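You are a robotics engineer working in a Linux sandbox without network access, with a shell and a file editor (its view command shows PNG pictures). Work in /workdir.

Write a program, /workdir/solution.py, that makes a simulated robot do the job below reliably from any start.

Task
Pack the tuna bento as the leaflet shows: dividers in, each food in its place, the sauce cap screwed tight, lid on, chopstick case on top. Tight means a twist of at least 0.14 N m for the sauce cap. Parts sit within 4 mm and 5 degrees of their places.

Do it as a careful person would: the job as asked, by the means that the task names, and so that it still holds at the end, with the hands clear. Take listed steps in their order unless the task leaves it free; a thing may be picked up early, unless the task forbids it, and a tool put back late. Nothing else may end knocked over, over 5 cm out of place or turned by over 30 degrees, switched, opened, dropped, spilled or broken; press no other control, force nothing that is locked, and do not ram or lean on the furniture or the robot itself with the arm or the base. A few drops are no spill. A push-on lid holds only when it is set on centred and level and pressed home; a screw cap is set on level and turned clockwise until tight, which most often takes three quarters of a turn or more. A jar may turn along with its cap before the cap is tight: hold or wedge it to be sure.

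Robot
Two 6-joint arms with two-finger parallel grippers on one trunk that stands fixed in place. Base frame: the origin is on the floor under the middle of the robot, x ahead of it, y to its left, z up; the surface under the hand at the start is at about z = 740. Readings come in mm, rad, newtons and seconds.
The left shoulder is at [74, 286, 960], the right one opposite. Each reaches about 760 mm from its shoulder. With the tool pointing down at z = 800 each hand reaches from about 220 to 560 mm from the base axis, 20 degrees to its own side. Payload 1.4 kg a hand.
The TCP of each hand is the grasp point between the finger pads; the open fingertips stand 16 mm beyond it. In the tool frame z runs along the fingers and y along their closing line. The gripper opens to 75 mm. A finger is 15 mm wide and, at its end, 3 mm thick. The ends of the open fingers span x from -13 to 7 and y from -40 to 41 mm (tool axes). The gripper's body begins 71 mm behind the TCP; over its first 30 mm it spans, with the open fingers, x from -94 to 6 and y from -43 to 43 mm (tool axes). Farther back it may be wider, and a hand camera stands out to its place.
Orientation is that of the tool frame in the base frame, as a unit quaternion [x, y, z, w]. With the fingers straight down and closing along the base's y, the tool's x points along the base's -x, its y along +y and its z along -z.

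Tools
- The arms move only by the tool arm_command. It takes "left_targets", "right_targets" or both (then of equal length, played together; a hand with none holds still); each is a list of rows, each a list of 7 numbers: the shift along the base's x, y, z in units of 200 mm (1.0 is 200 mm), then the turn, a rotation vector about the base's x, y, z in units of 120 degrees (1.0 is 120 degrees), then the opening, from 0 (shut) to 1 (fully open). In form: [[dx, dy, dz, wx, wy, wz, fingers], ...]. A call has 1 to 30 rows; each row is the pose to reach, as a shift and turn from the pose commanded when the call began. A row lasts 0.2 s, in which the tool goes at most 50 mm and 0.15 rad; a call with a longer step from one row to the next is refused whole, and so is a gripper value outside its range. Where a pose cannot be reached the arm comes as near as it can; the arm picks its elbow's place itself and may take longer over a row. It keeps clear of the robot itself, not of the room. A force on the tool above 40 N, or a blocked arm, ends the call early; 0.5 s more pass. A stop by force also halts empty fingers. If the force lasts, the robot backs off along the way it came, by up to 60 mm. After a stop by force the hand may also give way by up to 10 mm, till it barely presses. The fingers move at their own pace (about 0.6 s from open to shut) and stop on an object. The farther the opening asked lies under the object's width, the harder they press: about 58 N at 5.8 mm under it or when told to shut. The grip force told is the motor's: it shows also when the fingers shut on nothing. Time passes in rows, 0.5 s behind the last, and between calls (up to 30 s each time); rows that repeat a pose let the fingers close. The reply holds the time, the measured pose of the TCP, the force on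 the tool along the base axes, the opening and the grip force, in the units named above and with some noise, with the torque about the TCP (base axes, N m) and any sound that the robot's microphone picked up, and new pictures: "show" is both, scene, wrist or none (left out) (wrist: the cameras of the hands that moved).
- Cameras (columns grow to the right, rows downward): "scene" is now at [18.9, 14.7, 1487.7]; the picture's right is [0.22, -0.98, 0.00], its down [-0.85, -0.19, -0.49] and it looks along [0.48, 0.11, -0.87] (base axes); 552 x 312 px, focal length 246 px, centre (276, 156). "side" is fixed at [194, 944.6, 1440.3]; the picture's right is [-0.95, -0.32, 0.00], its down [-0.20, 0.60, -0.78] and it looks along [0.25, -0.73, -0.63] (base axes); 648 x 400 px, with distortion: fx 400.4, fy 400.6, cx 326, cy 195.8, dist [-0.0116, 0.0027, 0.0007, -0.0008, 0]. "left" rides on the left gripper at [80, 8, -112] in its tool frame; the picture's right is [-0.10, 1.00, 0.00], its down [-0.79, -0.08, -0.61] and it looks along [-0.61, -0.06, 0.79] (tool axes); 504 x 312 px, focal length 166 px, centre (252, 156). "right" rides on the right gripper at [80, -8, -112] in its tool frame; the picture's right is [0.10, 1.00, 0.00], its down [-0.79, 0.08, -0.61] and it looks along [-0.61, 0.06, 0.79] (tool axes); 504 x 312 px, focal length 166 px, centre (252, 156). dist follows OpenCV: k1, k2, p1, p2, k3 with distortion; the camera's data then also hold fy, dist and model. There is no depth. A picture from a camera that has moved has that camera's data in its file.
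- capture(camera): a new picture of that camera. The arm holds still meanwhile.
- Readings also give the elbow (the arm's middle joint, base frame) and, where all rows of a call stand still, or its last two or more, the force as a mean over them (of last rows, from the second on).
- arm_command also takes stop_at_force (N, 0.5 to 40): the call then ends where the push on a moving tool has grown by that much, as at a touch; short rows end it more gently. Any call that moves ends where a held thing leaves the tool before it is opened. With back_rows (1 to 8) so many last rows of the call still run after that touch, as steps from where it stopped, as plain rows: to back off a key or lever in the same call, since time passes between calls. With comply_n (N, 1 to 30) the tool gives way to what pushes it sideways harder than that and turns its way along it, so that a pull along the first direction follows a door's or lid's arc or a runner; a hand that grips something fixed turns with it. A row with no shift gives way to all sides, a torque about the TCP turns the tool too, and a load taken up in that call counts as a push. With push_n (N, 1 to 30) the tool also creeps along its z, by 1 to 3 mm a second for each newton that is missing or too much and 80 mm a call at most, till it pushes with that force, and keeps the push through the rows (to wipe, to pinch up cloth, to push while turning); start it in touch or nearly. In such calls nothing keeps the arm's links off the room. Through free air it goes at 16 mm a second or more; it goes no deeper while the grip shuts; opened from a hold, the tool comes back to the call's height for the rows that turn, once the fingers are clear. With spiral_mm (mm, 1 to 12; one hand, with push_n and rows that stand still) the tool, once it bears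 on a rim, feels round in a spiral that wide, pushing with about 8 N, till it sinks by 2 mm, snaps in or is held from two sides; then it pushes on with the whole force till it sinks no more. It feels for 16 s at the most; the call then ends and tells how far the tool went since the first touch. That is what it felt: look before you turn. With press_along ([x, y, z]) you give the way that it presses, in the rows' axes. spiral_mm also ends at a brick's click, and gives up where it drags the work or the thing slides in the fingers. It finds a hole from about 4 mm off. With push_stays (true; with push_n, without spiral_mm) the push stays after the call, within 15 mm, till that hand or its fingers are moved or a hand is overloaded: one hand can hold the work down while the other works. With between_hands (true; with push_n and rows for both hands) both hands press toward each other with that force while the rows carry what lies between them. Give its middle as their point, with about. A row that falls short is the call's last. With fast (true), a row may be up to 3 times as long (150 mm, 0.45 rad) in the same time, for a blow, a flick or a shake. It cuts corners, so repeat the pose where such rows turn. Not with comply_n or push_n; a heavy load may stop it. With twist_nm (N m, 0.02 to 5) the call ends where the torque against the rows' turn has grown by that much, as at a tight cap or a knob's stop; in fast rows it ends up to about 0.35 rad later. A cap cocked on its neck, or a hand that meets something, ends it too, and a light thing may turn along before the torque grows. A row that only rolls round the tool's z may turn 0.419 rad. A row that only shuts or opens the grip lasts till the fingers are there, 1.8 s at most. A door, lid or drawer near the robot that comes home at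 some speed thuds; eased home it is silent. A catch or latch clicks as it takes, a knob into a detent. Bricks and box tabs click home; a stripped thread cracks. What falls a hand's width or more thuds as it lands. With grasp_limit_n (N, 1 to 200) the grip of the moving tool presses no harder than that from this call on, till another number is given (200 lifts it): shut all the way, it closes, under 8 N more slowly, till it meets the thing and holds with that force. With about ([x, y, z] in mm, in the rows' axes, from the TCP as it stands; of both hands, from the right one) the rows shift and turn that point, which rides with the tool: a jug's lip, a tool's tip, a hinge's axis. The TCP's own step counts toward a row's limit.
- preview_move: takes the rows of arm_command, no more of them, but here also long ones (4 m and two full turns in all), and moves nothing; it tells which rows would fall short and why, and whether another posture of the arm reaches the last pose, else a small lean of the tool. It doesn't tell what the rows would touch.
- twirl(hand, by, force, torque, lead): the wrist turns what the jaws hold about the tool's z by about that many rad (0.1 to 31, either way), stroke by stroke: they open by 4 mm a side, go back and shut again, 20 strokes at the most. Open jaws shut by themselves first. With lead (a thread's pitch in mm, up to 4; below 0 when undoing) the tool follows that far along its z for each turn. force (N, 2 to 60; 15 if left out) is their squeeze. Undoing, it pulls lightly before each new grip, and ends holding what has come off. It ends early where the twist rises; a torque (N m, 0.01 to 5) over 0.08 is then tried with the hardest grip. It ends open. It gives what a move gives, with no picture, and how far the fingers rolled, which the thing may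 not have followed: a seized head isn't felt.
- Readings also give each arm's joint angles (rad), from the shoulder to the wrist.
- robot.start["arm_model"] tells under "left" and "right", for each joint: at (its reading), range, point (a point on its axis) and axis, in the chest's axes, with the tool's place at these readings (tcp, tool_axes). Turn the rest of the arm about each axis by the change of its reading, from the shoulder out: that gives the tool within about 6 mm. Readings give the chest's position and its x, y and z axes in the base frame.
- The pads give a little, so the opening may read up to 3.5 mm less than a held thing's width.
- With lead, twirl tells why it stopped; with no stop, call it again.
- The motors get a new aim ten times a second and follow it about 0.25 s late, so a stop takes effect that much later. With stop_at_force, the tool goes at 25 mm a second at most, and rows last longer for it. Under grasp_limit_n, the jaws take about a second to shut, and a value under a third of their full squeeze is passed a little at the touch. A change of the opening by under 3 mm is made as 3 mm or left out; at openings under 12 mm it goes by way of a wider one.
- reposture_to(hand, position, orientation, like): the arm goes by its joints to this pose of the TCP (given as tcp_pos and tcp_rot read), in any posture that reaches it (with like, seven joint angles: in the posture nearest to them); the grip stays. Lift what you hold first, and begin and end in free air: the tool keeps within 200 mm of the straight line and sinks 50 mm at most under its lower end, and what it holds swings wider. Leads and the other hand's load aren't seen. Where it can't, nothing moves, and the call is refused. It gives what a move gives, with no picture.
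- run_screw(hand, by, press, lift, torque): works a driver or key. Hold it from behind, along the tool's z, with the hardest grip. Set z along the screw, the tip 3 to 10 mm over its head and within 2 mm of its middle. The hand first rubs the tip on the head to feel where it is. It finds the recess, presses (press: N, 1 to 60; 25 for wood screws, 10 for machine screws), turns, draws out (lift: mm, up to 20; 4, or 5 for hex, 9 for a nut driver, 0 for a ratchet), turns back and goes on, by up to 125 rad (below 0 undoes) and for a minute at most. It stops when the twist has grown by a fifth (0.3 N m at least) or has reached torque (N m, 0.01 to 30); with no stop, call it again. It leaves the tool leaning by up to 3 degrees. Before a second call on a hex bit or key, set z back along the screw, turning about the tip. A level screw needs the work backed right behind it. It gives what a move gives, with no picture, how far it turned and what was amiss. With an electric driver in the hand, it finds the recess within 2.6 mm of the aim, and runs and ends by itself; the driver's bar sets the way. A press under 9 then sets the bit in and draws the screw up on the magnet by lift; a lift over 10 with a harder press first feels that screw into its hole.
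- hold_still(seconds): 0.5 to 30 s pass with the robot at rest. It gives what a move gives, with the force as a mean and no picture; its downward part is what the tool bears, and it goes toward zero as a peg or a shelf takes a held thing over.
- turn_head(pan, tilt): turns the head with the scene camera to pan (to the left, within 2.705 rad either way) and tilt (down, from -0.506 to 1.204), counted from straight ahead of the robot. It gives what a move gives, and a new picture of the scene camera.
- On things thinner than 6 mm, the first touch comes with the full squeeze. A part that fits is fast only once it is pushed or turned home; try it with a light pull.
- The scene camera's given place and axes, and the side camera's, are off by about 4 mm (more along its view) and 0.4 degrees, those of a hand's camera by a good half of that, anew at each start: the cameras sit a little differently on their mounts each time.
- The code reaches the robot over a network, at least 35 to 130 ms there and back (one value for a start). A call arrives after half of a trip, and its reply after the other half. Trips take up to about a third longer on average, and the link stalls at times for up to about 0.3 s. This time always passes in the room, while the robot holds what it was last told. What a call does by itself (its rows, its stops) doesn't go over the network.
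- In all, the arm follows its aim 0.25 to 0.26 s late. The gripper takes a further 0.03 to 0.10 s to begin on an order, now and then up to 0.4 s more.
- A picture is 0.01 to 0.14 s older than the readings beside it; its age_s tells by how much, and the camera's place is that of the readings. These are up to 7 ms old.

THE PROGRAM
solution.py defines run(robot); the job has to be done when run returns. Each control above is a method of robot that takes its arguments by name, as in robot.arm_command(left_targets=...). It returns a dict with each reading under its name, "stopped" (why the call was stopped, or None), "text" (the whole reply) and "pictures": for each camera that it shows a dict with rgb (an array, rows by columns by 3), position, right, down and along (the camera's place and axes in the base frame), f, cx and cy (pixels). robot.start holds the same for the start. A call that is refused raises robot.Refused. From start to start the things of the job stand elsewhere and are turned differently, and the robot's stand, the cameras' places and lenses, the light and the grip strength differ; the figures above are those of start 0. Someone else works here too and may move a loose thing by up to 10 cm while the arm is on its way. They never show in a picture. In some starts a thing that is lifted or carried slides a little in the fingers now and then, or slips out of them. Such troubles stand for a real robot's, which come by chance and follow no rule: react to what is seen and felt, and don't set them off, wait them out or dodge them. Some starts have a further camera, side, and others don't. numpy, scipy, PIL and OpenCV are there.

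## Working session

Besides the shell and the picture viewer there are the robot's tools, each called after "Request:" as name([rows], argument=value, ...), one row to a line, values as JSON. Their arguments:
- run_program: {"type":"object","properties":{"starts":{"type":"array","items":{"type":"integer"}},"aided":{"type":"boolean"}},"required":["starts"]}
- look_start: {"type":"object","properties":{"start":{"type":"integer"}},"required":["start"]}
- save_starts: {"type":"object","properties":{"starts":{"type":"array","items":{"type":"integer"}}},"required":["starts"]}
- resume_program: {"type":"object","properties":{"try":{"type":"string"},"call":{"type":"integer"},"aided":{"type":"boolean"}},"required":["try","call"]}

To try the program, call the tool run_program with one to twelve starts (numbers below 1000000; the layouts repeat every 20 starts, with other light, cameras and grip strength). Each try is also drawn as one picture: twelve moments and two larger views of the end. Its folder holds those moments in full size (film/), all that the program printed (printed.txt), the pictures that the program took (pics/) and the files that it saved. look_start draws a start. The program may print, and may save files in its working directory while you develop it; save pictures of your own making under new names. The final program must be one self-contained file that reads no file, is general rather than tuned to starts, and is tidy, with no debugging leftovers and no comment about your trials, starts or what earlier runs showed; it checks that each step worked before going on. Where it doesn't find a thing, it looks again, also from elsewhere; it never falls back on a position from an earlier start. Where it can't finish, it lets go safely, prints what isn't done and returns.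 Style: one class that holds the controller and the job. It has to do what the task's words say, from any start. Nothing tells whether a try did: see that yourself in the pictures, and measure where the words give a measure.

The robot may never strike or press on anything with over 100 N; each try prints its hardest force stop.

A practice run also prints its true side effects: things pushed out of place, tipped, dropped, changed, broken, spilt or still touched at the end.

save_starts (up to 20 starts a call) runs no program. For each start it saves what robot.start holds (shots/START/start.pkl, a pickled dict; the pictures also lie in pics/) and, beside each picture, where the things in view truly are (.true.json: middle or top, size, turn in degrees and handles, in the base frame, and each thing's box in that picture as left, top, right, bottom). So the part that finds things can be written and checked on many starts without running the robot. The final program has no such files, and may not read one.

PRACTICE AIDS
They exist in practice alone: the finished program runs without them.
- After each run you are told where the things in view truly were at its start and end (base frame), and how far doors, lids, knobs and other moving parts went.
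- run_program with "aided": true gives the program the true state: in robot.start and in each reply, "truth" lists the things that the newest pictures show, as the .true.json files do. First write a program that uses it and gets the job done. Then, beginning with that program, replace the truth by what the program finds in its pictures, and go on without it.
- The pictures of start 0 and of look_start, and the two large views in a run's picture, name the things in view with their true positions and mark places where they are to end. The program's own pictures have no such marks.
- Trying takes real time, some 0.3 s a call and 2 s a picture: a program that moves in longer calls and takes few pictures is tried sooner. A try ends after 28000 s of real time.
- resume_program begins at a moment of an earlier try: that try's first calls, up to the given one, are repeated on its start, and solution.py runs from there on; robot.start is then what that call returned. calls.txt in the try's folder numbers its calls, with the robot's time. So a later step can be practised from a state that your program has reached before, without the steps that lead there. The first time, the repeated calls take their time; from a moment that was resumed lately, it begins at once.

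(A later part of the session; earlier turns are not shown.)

```bash
cd /workdir && cat src/40_job.py
```

```text
    # ------------------------------------------------------------ putting things in their places

    def sits(self, thing):
        return thing.seated and not thing.doubtful

    def misfit(self, thing):
        """How far a thing in the box is from its place: sideways, in height, and by tilt or turn in degrees."""
        off = inv(thing.place) @ thing.pose
        turned = abs(wrap(yaw_of(off), thing.shape.period)) if thing.shape.period else 0
        return np.array([norm(off[:2, 3]), abs(off[2, 3]), max(tilt_of(off), turned) / DEG])

    def overhead(self, thing):
        """The tool's pose that has the camera straight over the thing, and shows it and most of the box."""
        heading, pitch, height = grid(np.arange(24) * np.pi / 12, [0.15, 0.35], [222, 250])
        tools = (shift(*self.where(thing)[:2, 3], BOARD_Z + height + 20 * (thing is self.case))
                 @ turn(2, heading) @ turn(1, pitch) @ FLIP @ shift(*-CAMERA_MOUNT['left'][:3, 3]))
        rim = carry(self.where(self.box), corner_points(self.box.shape, 20))
        shows = in_sight('left', tools, rim[rim[:, 2] > BOARD_Z + 30]).mean(1)
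        if thing is self.case:
            shows += 2 * in_sight('left', tools, carry(self.where(thing), corner_points(thing.shape, 60))).all(1)
        way = abs(self.rough_joints('left', tools) - self.arms['left'].q) @ [1, 1, 1, 1, 1, 0.3]
        costs = self.awkwardness('left', tools) + 0.4 * way - 3 * shows
        return tools[np.argmin(costs + (15 - self.clearance(tools, self.bulk('left', 75))).clip(0))]

    def inspect(self, things):
        """Looks straight down on each of these things in the box, and judges whether it is in its place.

        One that was found there before is judged a little more mildly.
        """
        for thing in things:
            self.reach('left', self.overhead(thing), 75)
            view = self.look('left', [self.box])
            self.check_dividers(view)
            flat = self.where(self.box) @ shift(*thing.pose[:2, 3], thing.place[2, 3]) @ turn(2, yaw_of(thing.pose))
            seen, contrast = centre_on(view, thing.shape, inv(self.camera(view)) @ flat)
            if contrast > 0.115 and thing.kind not in ('pot', 'case'):
                self.assume(thing, self.camera(view) @ seen, self.spread(thing, flat, 0.4, 0.3, 0.005, 0.012), 'box')
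            else:
                self.loosen(thing, 2, 2.5 if thing is self.case else 0.3, 0.01, 1.5 / thing.shape.half.max())
                thing.doubtful = thing.tumbled = not self.confirm(view, thing)
            limits = [6, 3, 6] if thing.kind == 'pot' else [3.3, 5.5, 3.9] if thing.seated else [2.8, 5.5, 3.2]
            thing.seated = (self.misfit(thing) < limits).all()

    def check_dividers(self, view):
        """Only their joints hold the short dividers, so a push may swivel them."""
        for divider in self.dividers[1:] * (self.box.kind == 'divided box'):
            angle = swivel(view, inv(self.camera(view)) @ self.where(self.box) @ divider.place)
            if abs(angle) > 3.5 * DEG and divider.tries < 3:
                divider.pose, divider.seated = divider.place @ turn(2, angle), False

    def square_up(self, divider):
        """Takes a swivelled divider by the top of one end and turns it back, then checks on what stands beside it."""
        self.unload('left')
        grips = turn(2, np.array([0, np.pi])) @ shift(-62, 0, 27) @ FLIP
        tools = self.where(self.box) @ np.array([[divider.pose], [divider.place]]) @ grips
        room = self.clearance(tools, hand_points(20), [divider])
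        grip = grips[np.argmin((self.awkwardness('left', tools) + 0.3 * (6 - room).clip(0)).sum(0))]
        at = lambda pose, up: self.where(self.box) @ shift(z=up) @ pose @ grip
        divider.tries += 1
        self.reach('left', at(divider.pose, HOVER), 20)
        self.look('left', [self.box])
        for up in (16, 0):
            self.approach('left', at(divider.pose, up), 30)
            self.aim('left', lambda: at(divider.pose, up), [self.box], FINE * 1.3)
        self.fingers('left', 0, grasp_limit_n=15)
        self.approach('left', at(divider.place, 0), 10)
        self.aim('left', lambda: at(divider.place, 0), [self.box])
        self.fingers('left', 16)
        self.withdraw('left')
        divider.pose, divider.seated = divider.place, True
        self.inspect([thing for thing in self.packed if thing.shape.small and self.sits(thing)])

    def leeway(self, thing, goal, reach, heights):
        """The goal, shifted along the box by up to this much to where the thing has most room on its way down."""
        steps = np.linspace(-reach, reach, 17)
        poses = self.where(self.box) @ shift(steps, 0, np.array(heights)[:, None]) @ goal
        room = distances(carry(poses, corner_points(thing.shape)), self.solids([thing], floor=False)).min((0, 2))
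        return shift(steps[np.argmax(np.minimum(room, 9) - 0.1 * abs(steps))]) @ goal

    def come_over(self, thing, goal, up, tolerance=FINE):
        """Brings the load to this height over its goal in the box, and aims it there."""
        self.reach('left', self.over('left', goal, 'box', max(up + 10, 62)))
        view = self.look_at_load('left', [self.box])
        self.look_round(view, (self.where(self.box) @ goal)[:3, 3], [thing])
        self.approach('left', self.over('left', goal, 'box', up))
        self.aim('left', lambda: self.over('left', goal, 'box', up), [self.box, thing], tolerance)

    def lay_in(self, thing, goal):
        """Sets a food, a cup or the pot on the floor of the box.  One that touches down early has slid in the fingers."""
        self.come_over(thing, self.leeway(thing, goal, 8, [8, 25, 42]), 40, FINE * [1, 1, 2, 1.5, 1.5, 1])
        self.approach('left', self.over('left', self.leeway(thing, goal, 8, [8, 25]), 'box', 9), 35)
        goal = self.leeway(thing, goal, 0.8, [8])
        self.look('left', others=[self.box])
        height = lambda: (self.where(thing) - self.where(self.box) @ goal)[2, 3]
        if height() < 14:
            self.settle('left', self.over('left', goal, 'box', 9), FINE * [1.3, 1.3, 3, 2, 2, 2], 3)
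            self.approach('left', self.over('left', goal, 'box', 2.5), 20)
        if height() > 12:
            thing.pose = inv(self.tool('left')) @ shift(z=-9) @ self.where(thing)
            self.withdraw('left')
            self.stand(thing)
            raise RuntimeError(f'the {thing.kind} does not get down to its place')
        up = height() if height() > 6 else 2.5
        self.aim('left', lambda: self.over('left', goal, 'box', up), [self.box], FINE * [0.9, 0.9, 1.5, 1.3, 1.3, 1])
        self.release('left', goal, 'box', 2)
        self.inspect([thing] + [other for other in self.packed if other.shape.small and self.sits(other)
                                and norm((other.place - thing.place)[:2, 3]) < 45])

    def offsets(self, thing, goal):
        """How far each corner of the load is from where it would be at the goal, along the goal's axes."""
        self.look_at_load('left', [self.box])
        corners = corner_points(thing.shape)
        return carry(inv(self.where(self.box) @ goal) @ self.where(thing), corners) - corners

    def work_in(self, divider, goal, up):
        """Lowers the divider to this height over its goal, or pushes it home if that is below 0.
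        Where it catches on a rib, both its ends are wiggled under a light push."""
        self.approach('left', self.over('left', goal, 'box', up), 25)
        for width in (4, 7, 10, None):
            top = self.offsets(divider, goal)[:, 2].max()
            if top < max(up + 5, 3.5):
                return
            if width is None:
                raise RuntimeError(f'the {divider.kind} does not go in')
            along, one, other = width * np.sin(np.outer([2, 1, 1.5], np.linspace(0, 4 * np.pi, 37)))
            poses = goal @ shift(along / 3, (one + other) / 2) @ turn(2, (one - other) / (2 * divider.shape.half[0]))
            self.follow('left', self.joints_for('left', self.over('left', poses, 'box', top - 9)))
            self.loosen(self.box, 1.5, 0, 0, 0.015)
            self.approach('left', self.over('left', goal, 'box', up), 25)

    def slot_in(self, divider, goal):
        if self.obscure(divider, 'left'):
            self.reach('left', shift(z=30) @ self.arms['left'].lifted)
            self.look_at_load('left')
        self.come_over(divider, goal, 52)
        self.approach('left', self.over('left', goal, 'box', 38), 25)
        self.aim('left', lambda: self.over('left', goal, 'box', 38), [self.box], FINE * [0.8, 0.6, 1, 1, 0.6, 0.4])
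        for up in (20, 6, -16):
            self.work_in(divider, goal, up)
        self.approach('left', self.over('left', goal, 'box', 0), 25)
        if abs(self.offsets(divider, goal)[:, 1]).max() > 4.5:
            raise RuntimeError(f'the {divider.kind} stands beside its slot')
        self.release('left', goal, 'box', 1)
        self.assume(divider, self.where(self.box) @ goal, np.diag(FINE**2) / 4, 'box')
        divider.seated = True
        if all(each.seated for each in self.dividers):
            self.box.kind, self.box.shape = 'divided box', SHAPES['divided box']

    def press_on(self, lid, goal):
        """The lid hides the rim and fits closely: one corner is hooked in first and draws the box into line."""
        corner, hinge = np.array([118.6, 83.1, -5]), unit(np.array([-118.6, 83.1, 0]))

        def hooked(tilt, along, up):
            pose = goal @ shift(*corner + [along, along, 0]) @ twist(np.r_[0, 0, 0, tilt * hinge]) @ shift(*-corner)
            return self.over('left', pose, 'box', up)

        self.reach('left', self.over('left', goal @ shift(-80 * np.sign(lid.pose[0, 0])), 'box', 62))
        self.look_at_load('left', [self.box])
        self.come_over(lid, goal, 55, FINE * 2)
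        self.approach('left', hooked(0.07, -3, 14))
        self.settle('left', hooked(0.07, -3, 14), FINE * [0.8, 0.8, 1, 0.5, 0.4, 0.4])
        for step in ((0.07, -3, -1), (0.07, 4, -1), (0, 4, -2), (0, 0, -6)):
            self.approach('left', hooked(*step), 15)
        self.play('left', [self.arms['left'].command] * 25, push_n=28, press_along=[0, 0, -1])
        self.regain_command('left')
        if (inv(self.where(self.box) @ goal) @ self.where(lid))[2, 3] > 2.5:
            raise RuntimeError('the lid does not go home')
        self.release('left', goal, 'box', 1)
        for thing in self.things:
            if thing.holder == 'box':
                thing.pose, thing.holder, thing.ignored = None, None, True
        self.box.kind, self.box.shape, self.packed = 'closed box', SHAPES['closed box'], []
        self.loosen(self.box, 3, 0, 0, 0.02)
        self.look('left', [self.box])

    def lay_on(self, case, goal):
        """One long edge of the case goes in between the rails first, and leans on one of them while the rest follows."""
        def rolled(angle, aside, up):
            pose = goal @ shift(0, side * (11 + aside), -9) @ turn(0, -side * angle) @ shift(0, -side * 11, 9)
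            return self.over('left', pose, 'box', up)

        side = np.sign((inv(self.where(self.box) @ goal) @ [60, 300, 960, 1])[1])
        self.come_over(case, goal, 26, FINE * 2)
        self.approach('left', rolled(0.25, -3.5, 17), 30)
        self.aim('left', lambda: rolled(0.25, -3.5, 17), [self.box], FINE * [1, 1.2, 1.2, 1.5, 0.7, 0.7], 2)
        for step in ((0.25, -3.5, 6.5), (0.25, 3, 6.5), (0, 3, 5), (0, 0, 1)):
            self.approach('left', rolled(*step), 15)
        self.release('left', goal, 'box', 1.5)
        self.inspect([case])

    # ------------------------------------------------------------ the sauce cap

    def stroke(self, goal):
        """The cap's poses, clockwise, through the longest turn that the wrist can make at this goal."""
        goals = shift(*goal[:3, 3]) @ turn(2, np.arange(0, 2 * np.pi, 0.1))
        tools = self.over('left', goals, 'box', 0)
        costs, roll = self.awkwardness('left', tools), inverse('left', tools)[:, 5]
        easy = [k for k in np.argsort(-roll) if costs[k] < max(1.6, costs.min() + 1)]
        arc = max(np.split(easy, np.flatnonzero(np.diff(roll[easy]) < -0.3) + 1), key=len)
        if len(arc) < 8:
            raise RuntimeError('the wrist cannot turn the cap there')
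        return goals[arc]

    def sees_pot(self, goal):
        """Holds the cap over its goal, so that the camera looks past it, and tells whether the pot stands below."""
        self.reach('left', self.over('left', goal, 'box', 62) @ shift(x=-25))
        view = self.look_at_load('left', [self.box])
        for spread in (2, 7):
            self.loosen(self.pot, spread)
            if self.confirm(view, self.pot):
                return True
        return False

    def set_on(self, arc):
        """Hooks the cap's skirt over the neck on one side, draws the pot into line with it, and levels it.
        Returns a short piece of the arc that begins there."""
        def hooked(tilt, aside, up):
            pose = shift(*(self.pot.pose - arc[0])[:2, 3]) @ arc[first] @ heading
            return self.over('left', pose @ shift(0, side * aside) @ turn(0, -side * tilt) @ inv(heading), 'box', up)

        heading = turn(2, yaw_of(inv(self.cap.pose) @ FLIP))
        first, side = grid(np.arange(max(len(arc) - 17, 1)), [-1, 1])
        tools = np.array([hooked(0.25, 5.5, 16), hooked(0.25, 5.5, 0), hooked(0, -5, -3)])
        hand = carry(tools, hand_points(self.arms['left'].width)[:, :3])
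        room = distances(hand, self.solids([self.cap, self.pot])).min((0, 2))
        best = np.argmin(self.awkwardness('left', tools).max(0) + 0.4 * (9 - room).clip(0) + 0.01 * first)
        first, side = first[best], side[best]
        self.reach('left', self.over('left', arc[first], 'box', 45))
        self.approach('left', hooked(0.25, 5.5, 16))
        self.aim('left', lambda: hooked(0.25, 5.5, 9), [self.box], FINE * [1, 1, 1, 2, 2, 3])
        for step in ((0.25, 5.5, 0), (0.25, -1, 0), (0, -1, -5)):
            self.approach('left', hooked(*step), 15)
        return arc[first:first + 18]

    def turn_down(self, arc):
        """Turns what the left hand holds along the arc, pressing so that the pot doesn't turn along too soon."""
        self.approach('left', self.over('left', arc[0], 'box', -22), 40)
        self.follow('left', self.joints_for('left', self.over('left', arc, 'box', -22)))
        self.approach('left', self.over('left', arc[-1], 'box', -3))
        self.withdraw('left', 65)

    def reshape_pot(self, kind):
        """The pot counts as one thing with its cap while that is on it."""
        pot = self.pot
        rise = shift(z=SHAPES[kind].half[2] - pot.shape.half[2])
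        pot.kind, pot.shape, pot.place = kind, SHAPES[kind], pot.place @ rise

    def close_pot(self):
        """Fetches the cap and turns it onto the pot's thread.  It has caught once the pot comes up with it."""
        cap, pot = self.cap, self.pot
        cap.place = shift(z=19.3) @ pot.place
< truncated lines 252-302 >
...           self.approach('right', grip(back, lower))
                self.aim('right', lambda: grip(back, lower), [pot], FINE * (1.3 + back / 30), 2)
                if not back and self.hold_pot():
                    return self.twist_tight(turned)
            raise RuntimeError('the right hand does not find the pot under the cap')
        finally:
            self.fingers('right', 62)
            self.slide('right', self.tool('right') @ shift(z=-130), 90)

    def hold_pot(self):
        """Closes the right hand on the pot.  It opens again if it meets the cap, which is wider."""
        width = self.fingers('right', 0, grasp_limit_n=30)
        if width < 5:
            self.cap_came_off()
        if not 30 < width < 35.9:
            self.fingers('right', 62)
        return 30 < width < 35.9

    def twist_tight(self, turned):
        """Twists stroke by stroke, till the torque has stopped the wrist twice at about the same angle."""
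        stops = 0
        for _ in range(14):
            start = untwist(inv(turned(0)) @ self.tool('left'))[5]
            path = self.joints_for('left', turned(np.arange(start + 0.02, 0.1, 0.02)[:28]))
            stopped = not self.follow('left', path, twist_nm=TIGHT)
            now = untwist(inv(turned(0)) @ self.tool('left'))[5]
            stops = stops + 1 if stopped and (not stops or now - start < 0.2) else int(stopped)
            if stops == 2:
                return True
            if now > -0.3:
                self.fingers('right', 50)
                self.approach('left', turned(-0.8))
                if not self.hold_pot():
                    break
        return False

    # ------------------------------------------------------------ getting things within reach

    def stand(self, thing):
        """Moves a small thing to the board near the left hand: upright if that can be done, else half way there or
        as it lies.  Returns whether a hand could take it."""
        upward = lambda: resting_frame(thing.shape, self.where(thing))[:3, 2]
        aims = [(np.eye(3)[2], False, 0)] + [(np.eye(3)[0], False, 0)] * bool(upward()[2] < -0.5)
        best, bound = None, 22
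        for up, rough, extra in aims + [(upward(), True, 1 if upward()[2] > 0.5 else 6)]:
            goals = self.stands(thing, up)
            for hand in SIDE if bound > 4 or not rough else ():
                way = self.plan(hand, thing, goals, rough, bound - extra)
                if way is not None:
                    best, bound = (way, up), way.cost + extra
        if best is not None:
            way, up = best
            unsure = thing.kind == 'tuna' and abs(upward()[2]) < 0.5
            self.pick(thing, way)
            ways = [self.plan(way.hand, thing, self.stands(thing, each)) for each in (up, upward())]
            self.set_down(way.hand, (ways[0] or ways[1] or way).goal)
            if unsure:
                thing.doubtful = thing.tumbled = True
        return best is not None

    def stage(self, thing):
        """Brings a small thing within easy reach, or else a neighbour that is in the hand's way."""
        apart = lambda other: norm((self.where(other) - self.where(thing))[:3, 3])
        loose = [other for other in self.known([thing]) if other.shape.small and not other.seated and apart(other) < 80]
        if not any(self.stand(each) for each in [thing] + sorted(loose, key=apart)):
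            thing.doubtful = thing.holder not in SIDE
            raise RuntimeError(f'no hand can take the {thing.kind}')

    def unload(self, hand):
        """Puts down what the hand holds at a free spot, or else where it was taken."""
        thing = self.held(hand)
        if thing is None or thing.shape.small and self.stand(thing):
            return
        way = None
        if not (thing.shape.small or thing is self.box):
            poses, costs = self.sidings(thing, [])
            way = self.plan(hand, thing, either_way(poses, costs))
        self.set_down(hand, thing.origin if way is None else way.goal)

    def shove(self, thing, poses, costs):
        """Carries a large thing to one of these poses."""
        goals = either_way(poses, costs)
        way = self.plan('left', thing, goals, True)
        if way is None:
            thing.doubtful = thing.holder not in SIDE
            raise RuntimeError(f'the {thing.kind} cannot be moved')
        self.pick(thing, way)
        self.set_down('left', (self.plan('left', thing, goals) or way).goal)

    def place_box(self):
        """One step towards having the box where the left hand reaches all of it; True once it is there."""
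        self.unload('left')
        self.clear_doubts([self.box, self.lid, self.case])
        poses = self.flat_poses(self.box, np.arange(-150, 360, 15))
        poses = np.r_[[self.where(self.box)], poses[norm(poses[:, :2, 3] - [60, 300], axis=1) < 490]]
        points, movable = self.footprint(self.box, poses), [self.lid, self.case]
        room = distances(points, self.solids([self.box] + movable, floor=False)).min(1)
        in_way = np.array([distances(points, [(self.where(thing), thing.shape.half, 0)]).min(1) < 10 for thing in movable])
        costs = self.box_costs(poses) + (self.beyond_board(points).max(1) + 5).clip(0) / 12
        costs[0], in_way[:, 0] = costs[0] - 1.2, False
        costs[1:] += (np.where(room > 22, (35 - room).clip(0) / 15, np.inf) + [1.0, 0.6] @ in_way)[1:]
        options = []
        for k in np.argsort(costs)[:25]:
            if all(costs[k] < option[0] for option in options):
                extra, taken = self.clearing(poses[k], [thing for thing, hit in zip(movable, in_way[:, k]) if hit])
                options.append((costs[k] + 0.4 * extra, k, taken))
        _, best, taken = min(options, key=lambda option: option[0])
        if len(taken) > 1:
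            thing, _ = taken.pop(1)
            self.shove(thing, *self.sidings(thing, taken))
        elif best:
            good = (costs < costs[best] + 0.5) & ~in_way.any(0) & (np.arange(len(poses)) > 0)
            self.shove(self.box, poses[good], 3 * (costs[good] - costs[best]))
        self.box_cost = self.box_costs(poses[best][None])[0]
        return not best

    def drag_box(self):
        """Slides the box with its contents back into easier reach, if there is a free way."""
        box, start = self.box, self.where(self.box)
        x, y, yaw = grid(np.arange(-120, 121, 15), np.arange(-120, 121, 15), np.arange(-4, 5) * 0.2)
        on_way = lambda share, k: shift(share * x[k], share * y[k]) @ start @ turn(2, share * yaw[k])
        poses, solids = on_way(1, slice(None)), self.solids([box], floor=False)
        costs = self.box_costs(poses) + (self.beyond_board(self.footprint(box, poses)).max(1) + 5).clip(0) / 12
        costs += 0.004 * np.hypot(x, y) + 0.5 * abs(yaw)
        now = self.box_costs(start[None])[0]
        some = np.flatnonzero(costs < now - 0.5)
        needed = min(distances(self.footprint(box, start), solids).min() - 1, 12)
        for share in (1, 0.75, 0.5, 0.25):
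            some = some[distances(self.footprint(box, on_way(share, some)), solids).min(1) > needed]
        way = self.plan('left', box, lambda grip: (poses[some], 3 * costs[some]), True) if len(some) else None
        if way is not None:
            self.take(box, way)
            self.slide('left', self.over('left', way.goal, None, 1), 30)
            self.leave('left', way.goal)
        self.box_cost = self.box_costs(self.where(box)[None])[0]

    def face_fan(self):
        """Turns the box's frame so that its front is the wall with the gold fan."""
        x, z = grid(np.r_[-12:13:4, -60:-39:4, 40:61:4], np.arange(-2, 11, 3))
        towards = np.sign((inv(self.box.pose) @ [60, 300, 0, 1])[1])
        points = carry(self.box.pose, np.c_[x, np.full(len(x), 88.5 * towards), z])
        tools, shows = self.outlooks('left', points, (810, 930), 30000)
        eyes = (tools @ CAMERA_MOUNT['left'])[:, :3, 3]
        rays = eyes - points.mean(0)
        worth = shows.all(1) * towards * (rays @ self.box.pose[:3, 1]) / norm(rays, axis=1)**2
        for k in np.argsort(-worth)[:min(60, (worth > 0).sum())]:
            clear = self.clearance(tools[k], self.bulk('left', 75)) > 20
            if clear and not hidden(eyes[k], points, self.blocks(without=[self.box])).any():
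                self.reach('left', tools[k], 75)
                view = self.look('left', [self.box])
                pixels = project(view, carry(inv(self.camera(view)), points))
                if look_up(view, pixels)[1].mean() > 0.9:
                    gold = cv2.remap(view.colour, *pixels.T[:, None].astype(np.float32), cv2.INTER_LINEAR)[0, :, 1]
                    fan = np.median(gold[abs(x) < 20]) - np.median(gold[abs(x) > 20]) > 25
                    self.front = turn(2, np.pi * (fan == (towards > 0)))
                    return True
        return False

    # ------------------------------------------------------------ the job

    def clear_doubts(self, needed):
        """Finds the needed things, and then whatever else the hands might run into unawares."""
        for thing in needed:
            self.locate(thing)
        for thing in self.things:
            if not thing.ignored:
                with suppress(RuntimeError):
                    self.locate(thing)

    def fetch(self, thing):
        """Takes the thing with the left hand, fit for its place; or else brings it nearer and returns None."""
        for hand in SIDE:
            if self.held(hand) is not thing:
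                self.unload(hand)
        self.clear_doubts([self.box, thing])
        strayed = self.box.shape.lined and self.box_costs(self.where(self.box)[None])[0] > self.box_cost + 1.5
        if strayed and (thing.shape.small or thing.holder != 'left'):
            self.unload('left')
            return self.drag_box()
        bound = (2.5 if thing is self.lid else 5) + 3 * max(thing.tries - thing.shape.small, 0)
        way = self.plan('left', thing, self.seats(thing), not thing.shape.small, bound)
        thing.tries += way is None
        if way is not None and not thing.ambiguous:
            self.pick(thing, way)
            thing.tries = 0
            return inv(self.where(self.box)) @ (self.plan('left', thing, self.seats(thing)) or way).goal
        if thing.shape.small:
            self.stage(thing)
        elif thing.holder == 'left' or thing not in self.dividers:
            self.shove(thing, *self.sidings(thing, []))
        return None

    def fill(self):
        """One step for the first of the things packed so far that isn't in its place; True once they all are."""
        self.clear_doubts([self.box] + self.packed)
        thing = next((thing for thing in self.packed if not self.sits(thing)), None)
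        if thing in self.dividers and self.box.kind == 'divided box':
            self.square_up(thing)
            return False
        loose = thing and thing.holder == 'box' and not thing.ambiguous and (thing.shape.small or thing is self.case)
        if loose and (self.misfit(thing) < [7, 4, 10]).all():
            self.unload('left')
            self.inspect([thing])
        goal = self.fetch(thing) if thing and not self.sits(thing) else None
        if goal is not None:
            fit = {'long divider': self.slot_in, 'short divider': self.slot_in, 'lid': self.press_on, 'case': self.lay_on}
            fit.get(thing.kind, self.lay_in)(thing, goal)
        return all(map(self.sits, self.packed))

    def attempt(self, name, step, *arguments):
        """Repeats a step until it reports success, backing off after each setback."""
        for _ in range(20):
            try:
                if step(*arguments):
                    return
            except RuntimeError as setback:
                print(f'{name}: {setback}')
                self.back_off()
        raise RuntimeError(f'{name} did not succeed')

    def back_off(self):
        """Lifts the hands off the work.  A large thing may have swung in the fingers, so it is lifted further."""
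        for hand in SIDE:
            thing = self.held(hand)
            large = thing is not None and not thing.shape.small
            if self.tool(hand)[2, 3] < BOARD_Z + 85 + 30 * large:
                with suppress(RuntimeError):
                    self.withdraw(hand, HOVER + 35 * large)
                if large:
                    self.cov[np.ix_(thing.rows, thing.rows)] += 16 * self.arms[hand].sliding

    def pack(self, kind):
        """Puts all things of a kind in their places, the nearest first."""
        for x, y, yaw in PLACES[kind]:
            free = [thing for thing in self.things if thing.kind == kind and thing.place is None]
            thing = max(free, key=lambda thing: -1e3 if thing.pose is None else self.where(thing)[1, 3] - self.where(thing)[0, 3])
            z = LID_Z if thing is self.lid else self.box_level() - BOARD_Z - 27.5 + thing.shape.half[2]
            thing.place = self.front @ shift(x, y, z) @ turn(2, yaw * DEG)
            self.packed.append(thing)
            self.attempt(f'placing the {kind}', self.fill)

    def check_over(self):
        self.inspect([thing for thing in self.packed if thing.shape.small and self.sits(thing)])
        return self.fill()

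    def steps(self):
        """The leaflet's steps, each with what it achieves."""
        def packing(*kinds):
            return lambda: [self.pack(kind) for kind in kinds]

        return [('finding the things', self.survey),
                ('setting the box ready', lambda: self.attempt('moving the box', self.place_box)),
                ('fitting the dividers', packing('long divider', 'short divider')),
                ('finding the front of the box', lambda: self.attempt('looking for the fan', self.face_fan)),
                ('filling the back row', packing('tuna', 'omelette', 'rice ball')),
                ('filling the front row', packing('ginger cup', 'bean cup', 'roll', 'pot')),
                ('screwing the cap tight', lambda: self.attempt('sealing the pot', self.seal_pot)),
                ('checking the filling', lambda: self.attempt('checking the filling', self.check_over)),
                ('pressing the lid on', packing('lid')),
                ('laying the chopstick case on top', packing('case'))]

    def clear_hands(self):
        """Puts down whatever is held and takes both hands away from the work."""
        for hand in SIDE:
            with suppress(RuntimeError, self.robot.Refused):
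                self.unload(hand)
            with suppress(RuntimeError, self.robot.Refused):
                self.back_off()
                self.travel(hand, PARKED[hand], 75)

    def work(self):
        steps = self.steps()
        try:
            while steps:
                steps[0][1]()
                steps.pop(0)
            print('The bento is packed.')
        except Exception as trouble:
            print(f'Giving up: {trouble}. Not done: ' + '; '.join(name for name, _ in steps) + '.')
        self.clear_hands()
```

```bash
cd /workdir && cat lg.sh sb.sh; grep -n "" runs/047_start126/log.txt | sed -n '1,400p' | awk -F: '$1>0' | tail -70 | cut -c1-230
```

```text
#!/bin/bash
# lg.sh RUN_START PHASE [lines] : log from that phase on
r=runs/${1/_/_start}; echo "--- $1"; sed -n "/===== $2/,\$p" $r/log.txt | grep -v '^  \|^Trace\|^$\|^During\|state saved' | sed 's/ t=[0-9.]*//; s/  */ /g' | cut -c1-230 | head -${3:-60}
#!/bin/bash
# sb.sh RUN [starts] : phases, setbacks, misplacements
for d in runs/$1_start*; do n=${d##*start}; if [ -n "$2" ] && [[ ! " $2 " =~ " $n " ]]; then continue; fi
echo "--- $n: $(grep '] t=.*=====' $d/log.txt | sed 's/ t=[0-9]* ===== /:/; s/\[//; s/\]//' | tr '\n' ' ')"
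grep -v '^  \|^Trace\|^$\|^During\|state saved\|=====' $d/log.txt | awk '/^\[/{n=$1} /^[a-z][a-z ]*: /&&!/^head/{print n,$0} / OFF |REFUSED|heard|stopped.:|out of reach|table views/{print}' | sed 's/ t=[0-9.]*//; s/  */ /g; s/placing the //' | cut -c1-150; done
31:[73] t=192  see roll  FAILED 0.17 0.50
32:[73] t=192  see roll  FAILED 0.26 0.33
33:[73] t=192  see roll  FAILED -0.14 0.28
34:[73] t=192  see roll  FAILED 0.04 0.27
35:[73] t=192  see roll  FAILED 0.36 0.25
36:[73] t=192  look for roll [ 301.  -266.2  756.1] 30 from 69 0.63 tilt 90
37:[77] t=204  look for pot [378.6 -71.1 764.3] 30 from 73 0.52 tilt 0
38:[77] t=204 PICK lid left [623.7 501.8 759.4] tilt 0 tool tilt 31 askew 0 open 53/33 cost 0.7/2.6 -> [447.6 717.1 751. ] yaw 87 tilt 0
39:[86] t=231  grasp miss [-0.   1.   0.7  0.2 -0.  -0.1] width 34.8 force 29.0
40:[102] t=254 PICK case left [512.4 315.6 759. ] tilt 0 tool tilt 0 askew 0 open 42/22 cost 0.0/1.3 -> [366.1 331.  759. ] yaw 87 tilt 0
41:[112] t=271  grasp miss [-1.7 -0.  -0.9  0.6  0.  -0. ] width 21.6 force 20.0
42:[122] t=288 PICK box left [570.7 123.8 777.3] tilt 0 tool tilt 0 askew 0 open 25/5 cost 0.0/0.0 -> [490.9 414.2 777.5] yaw 102 tilt 0
43:[133] t=305  grasp miss [ 1.  -0.7 -0.2  0.2 -0.3 -0.1] width 4.7 force 57.9
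44:[142] t=320 state saved box
45:[142] t=320 ===== dividers
46:[142] t=320 PICK long divider left [443.3 130.7 766.6] tilt 0 tool tilt 0 askew 0 open 25/5 cost 0.0/0.0 -> [485.2 413.7 776.9] yaw 102 tilt 0
47:[151] t=332  grasp miss [ 0.   1.  -1.6 -0.   0.   0.2] width 4.4 force 57.9
48:[164] t=347  height 20.7 [ 0.1 -0.3 20.7  0.1  0.   0.2] [0.5 0.7 2. ]
49:[166] t=348  height 6.8 [ 0.2 -0.3  6.7  0.2  0.   0.1] [0.5 0.6 1.9]
50:[168] t=350  height -0.1 [ 0.1 -0.3 -0.1  0.  -0.   0.1] [-0.4  0.7  9.7]
51:[170] t=352  height 0.5 [-0.3 -0.5  0.4 -0.1 -0.   0.1] [ 1.4  1.  -2.9]
52:[170] t=352  release [-0.3 -0.5  0.4 -0.1 -0.   0.1] width 4.4 true [-0. -1.  0.] yaw 0 tilt 0
53:[172] t=356 PICK short divider left [367.4 134.7 767.2] tilt 0 tool tilt 16 askew 0 open 25/5 cost 0.3/0.5 -> [493.2 373.8 776.7] yaw -168 tilt 0
54:[181] t=369  grasp miss [ 0.7 -0.5  1.8  0.4  0.1 -0. ] width 4.2 force 58.1
55:[192] t=384  height 21.3 [-0.2  0.2 21.2 -0.   0.1 -0.2] [ 0.8 -0.5  2.3]
56:[194] t=386  height 6.8 [ 0.2  0.   6.7 -0.   0.1 -0.2] [ 0.9 -0.3  2.3]
57:[196] t=388  height 0.0 [-0.4 -0.1 -0.  -0.   0.  -0.2] [-1.5 -0.9 12. ]
58:[198] t=390  height 0.4 [-0.3  0.1  0.3 -0.1  0.1 -0.2] [ 1.3  0.4 -2.8]
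59:[198] t=390  release [-0.3  0.1  0.3 -0.1  0.1 -0.2] width 4.2 true [-1. -1.  0.] yaw 0 tilt 1
60:[200] t=394 PICK short divider left [405.6 139.4 766.8] tilt 0 tool tilt 16 askew 0 open 25/5 cost 0.3/0.5 -> [476.3 453.1 777. ] yaw -168 tilt 0
61:[212] t=411  grasp miss [-1.9  0.7  0.  -0.3 -0.3  0. ] width 4.2 force 57.9
62:[213] t=412.8 arm_command {'stopped': 'stopped in row 6 (left hand): the held thing left the tool; the commanded pose is now the measured one'}
63:placing the short divider: the short divider slipped out of the fingers
64:[213] t=413 setback 1
65:[221] t=425  see short divider  FAILED 0.27 0.18
66:[221] t=425  see short divider  FAILED -0.58 0.06
67:[221] t=425  see short divider  FAILED 0.36 0.06
68:[221] t=425  see short divider  FAILED 0.50 0.19
69:[221] t=425  see short divider  FAILED 0.48 0.10
70:[221] t=425  see short divider  FAILED 0.45 0.02
71:[221] t=425  see short divider  FAILED 0.54 0.92
72:[221] t=425  see short divider  FAILED 0.49 0.80
73:[221] t=425  see short divider  FAILED 0.64 0.09
74:[221] t=425  look for short divider [405.5 136.  767. ] 140 from 215 0.00 tilt 90
75:[221] t=425 table views
76:[249] t=493  see short divider  FAILED 0.36 0.14
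77:[249] t=493  see short divider  FAILED 0.24 0.13
78:[249] t=493  see short divider  FAILED 0.70 0.02
79:[249] t=493  see short divider  FAILED 0.62 0.01
80:[249] t=493  look for short divider [300.3 517.8 742.6] 30 from 244 0.47 tilt 90
81:Traceback (most recent call last):
82:  File "solution.py", line 2700, in run
83:    try: experiment(s)
84:         ~~~~~~~~~~^^^
85:  File "solution.py", line 2726, in experiment
86:    else: go(s,*resume(s))
87:          ~~^^^^^^^^^^^^^^
88:  File "solution.py", line 2687, in go
89:    s.say('=====',name); s.setbacks=s.sweeps=0; phases(s)[name](); s.save(name); s.done=name
90:                                                ~~~~~~~~~~~~~~~^^
91:  File "solution.py", line 2681, in <lambda>
92:    def pack(*kinds): return lambda:[s.pack(k) for k in kinds]
93:                                     ~~~~~~^^^
94:  File "solution.py", line 2534, in pack
95:    self.attempt(f'placing the {kind}', self.fill)
96:    ~~~~~~~~~~~~^^^^^^^^^^^^^^^^^^^^^^^^^^^^^^^^^^
97:  File "solution.py", line 2513, in attempt
98:    raise RuntimeError(f'{name} did not succeed')
99:RuntimeError: placing the short divider did not succeed
100:
```

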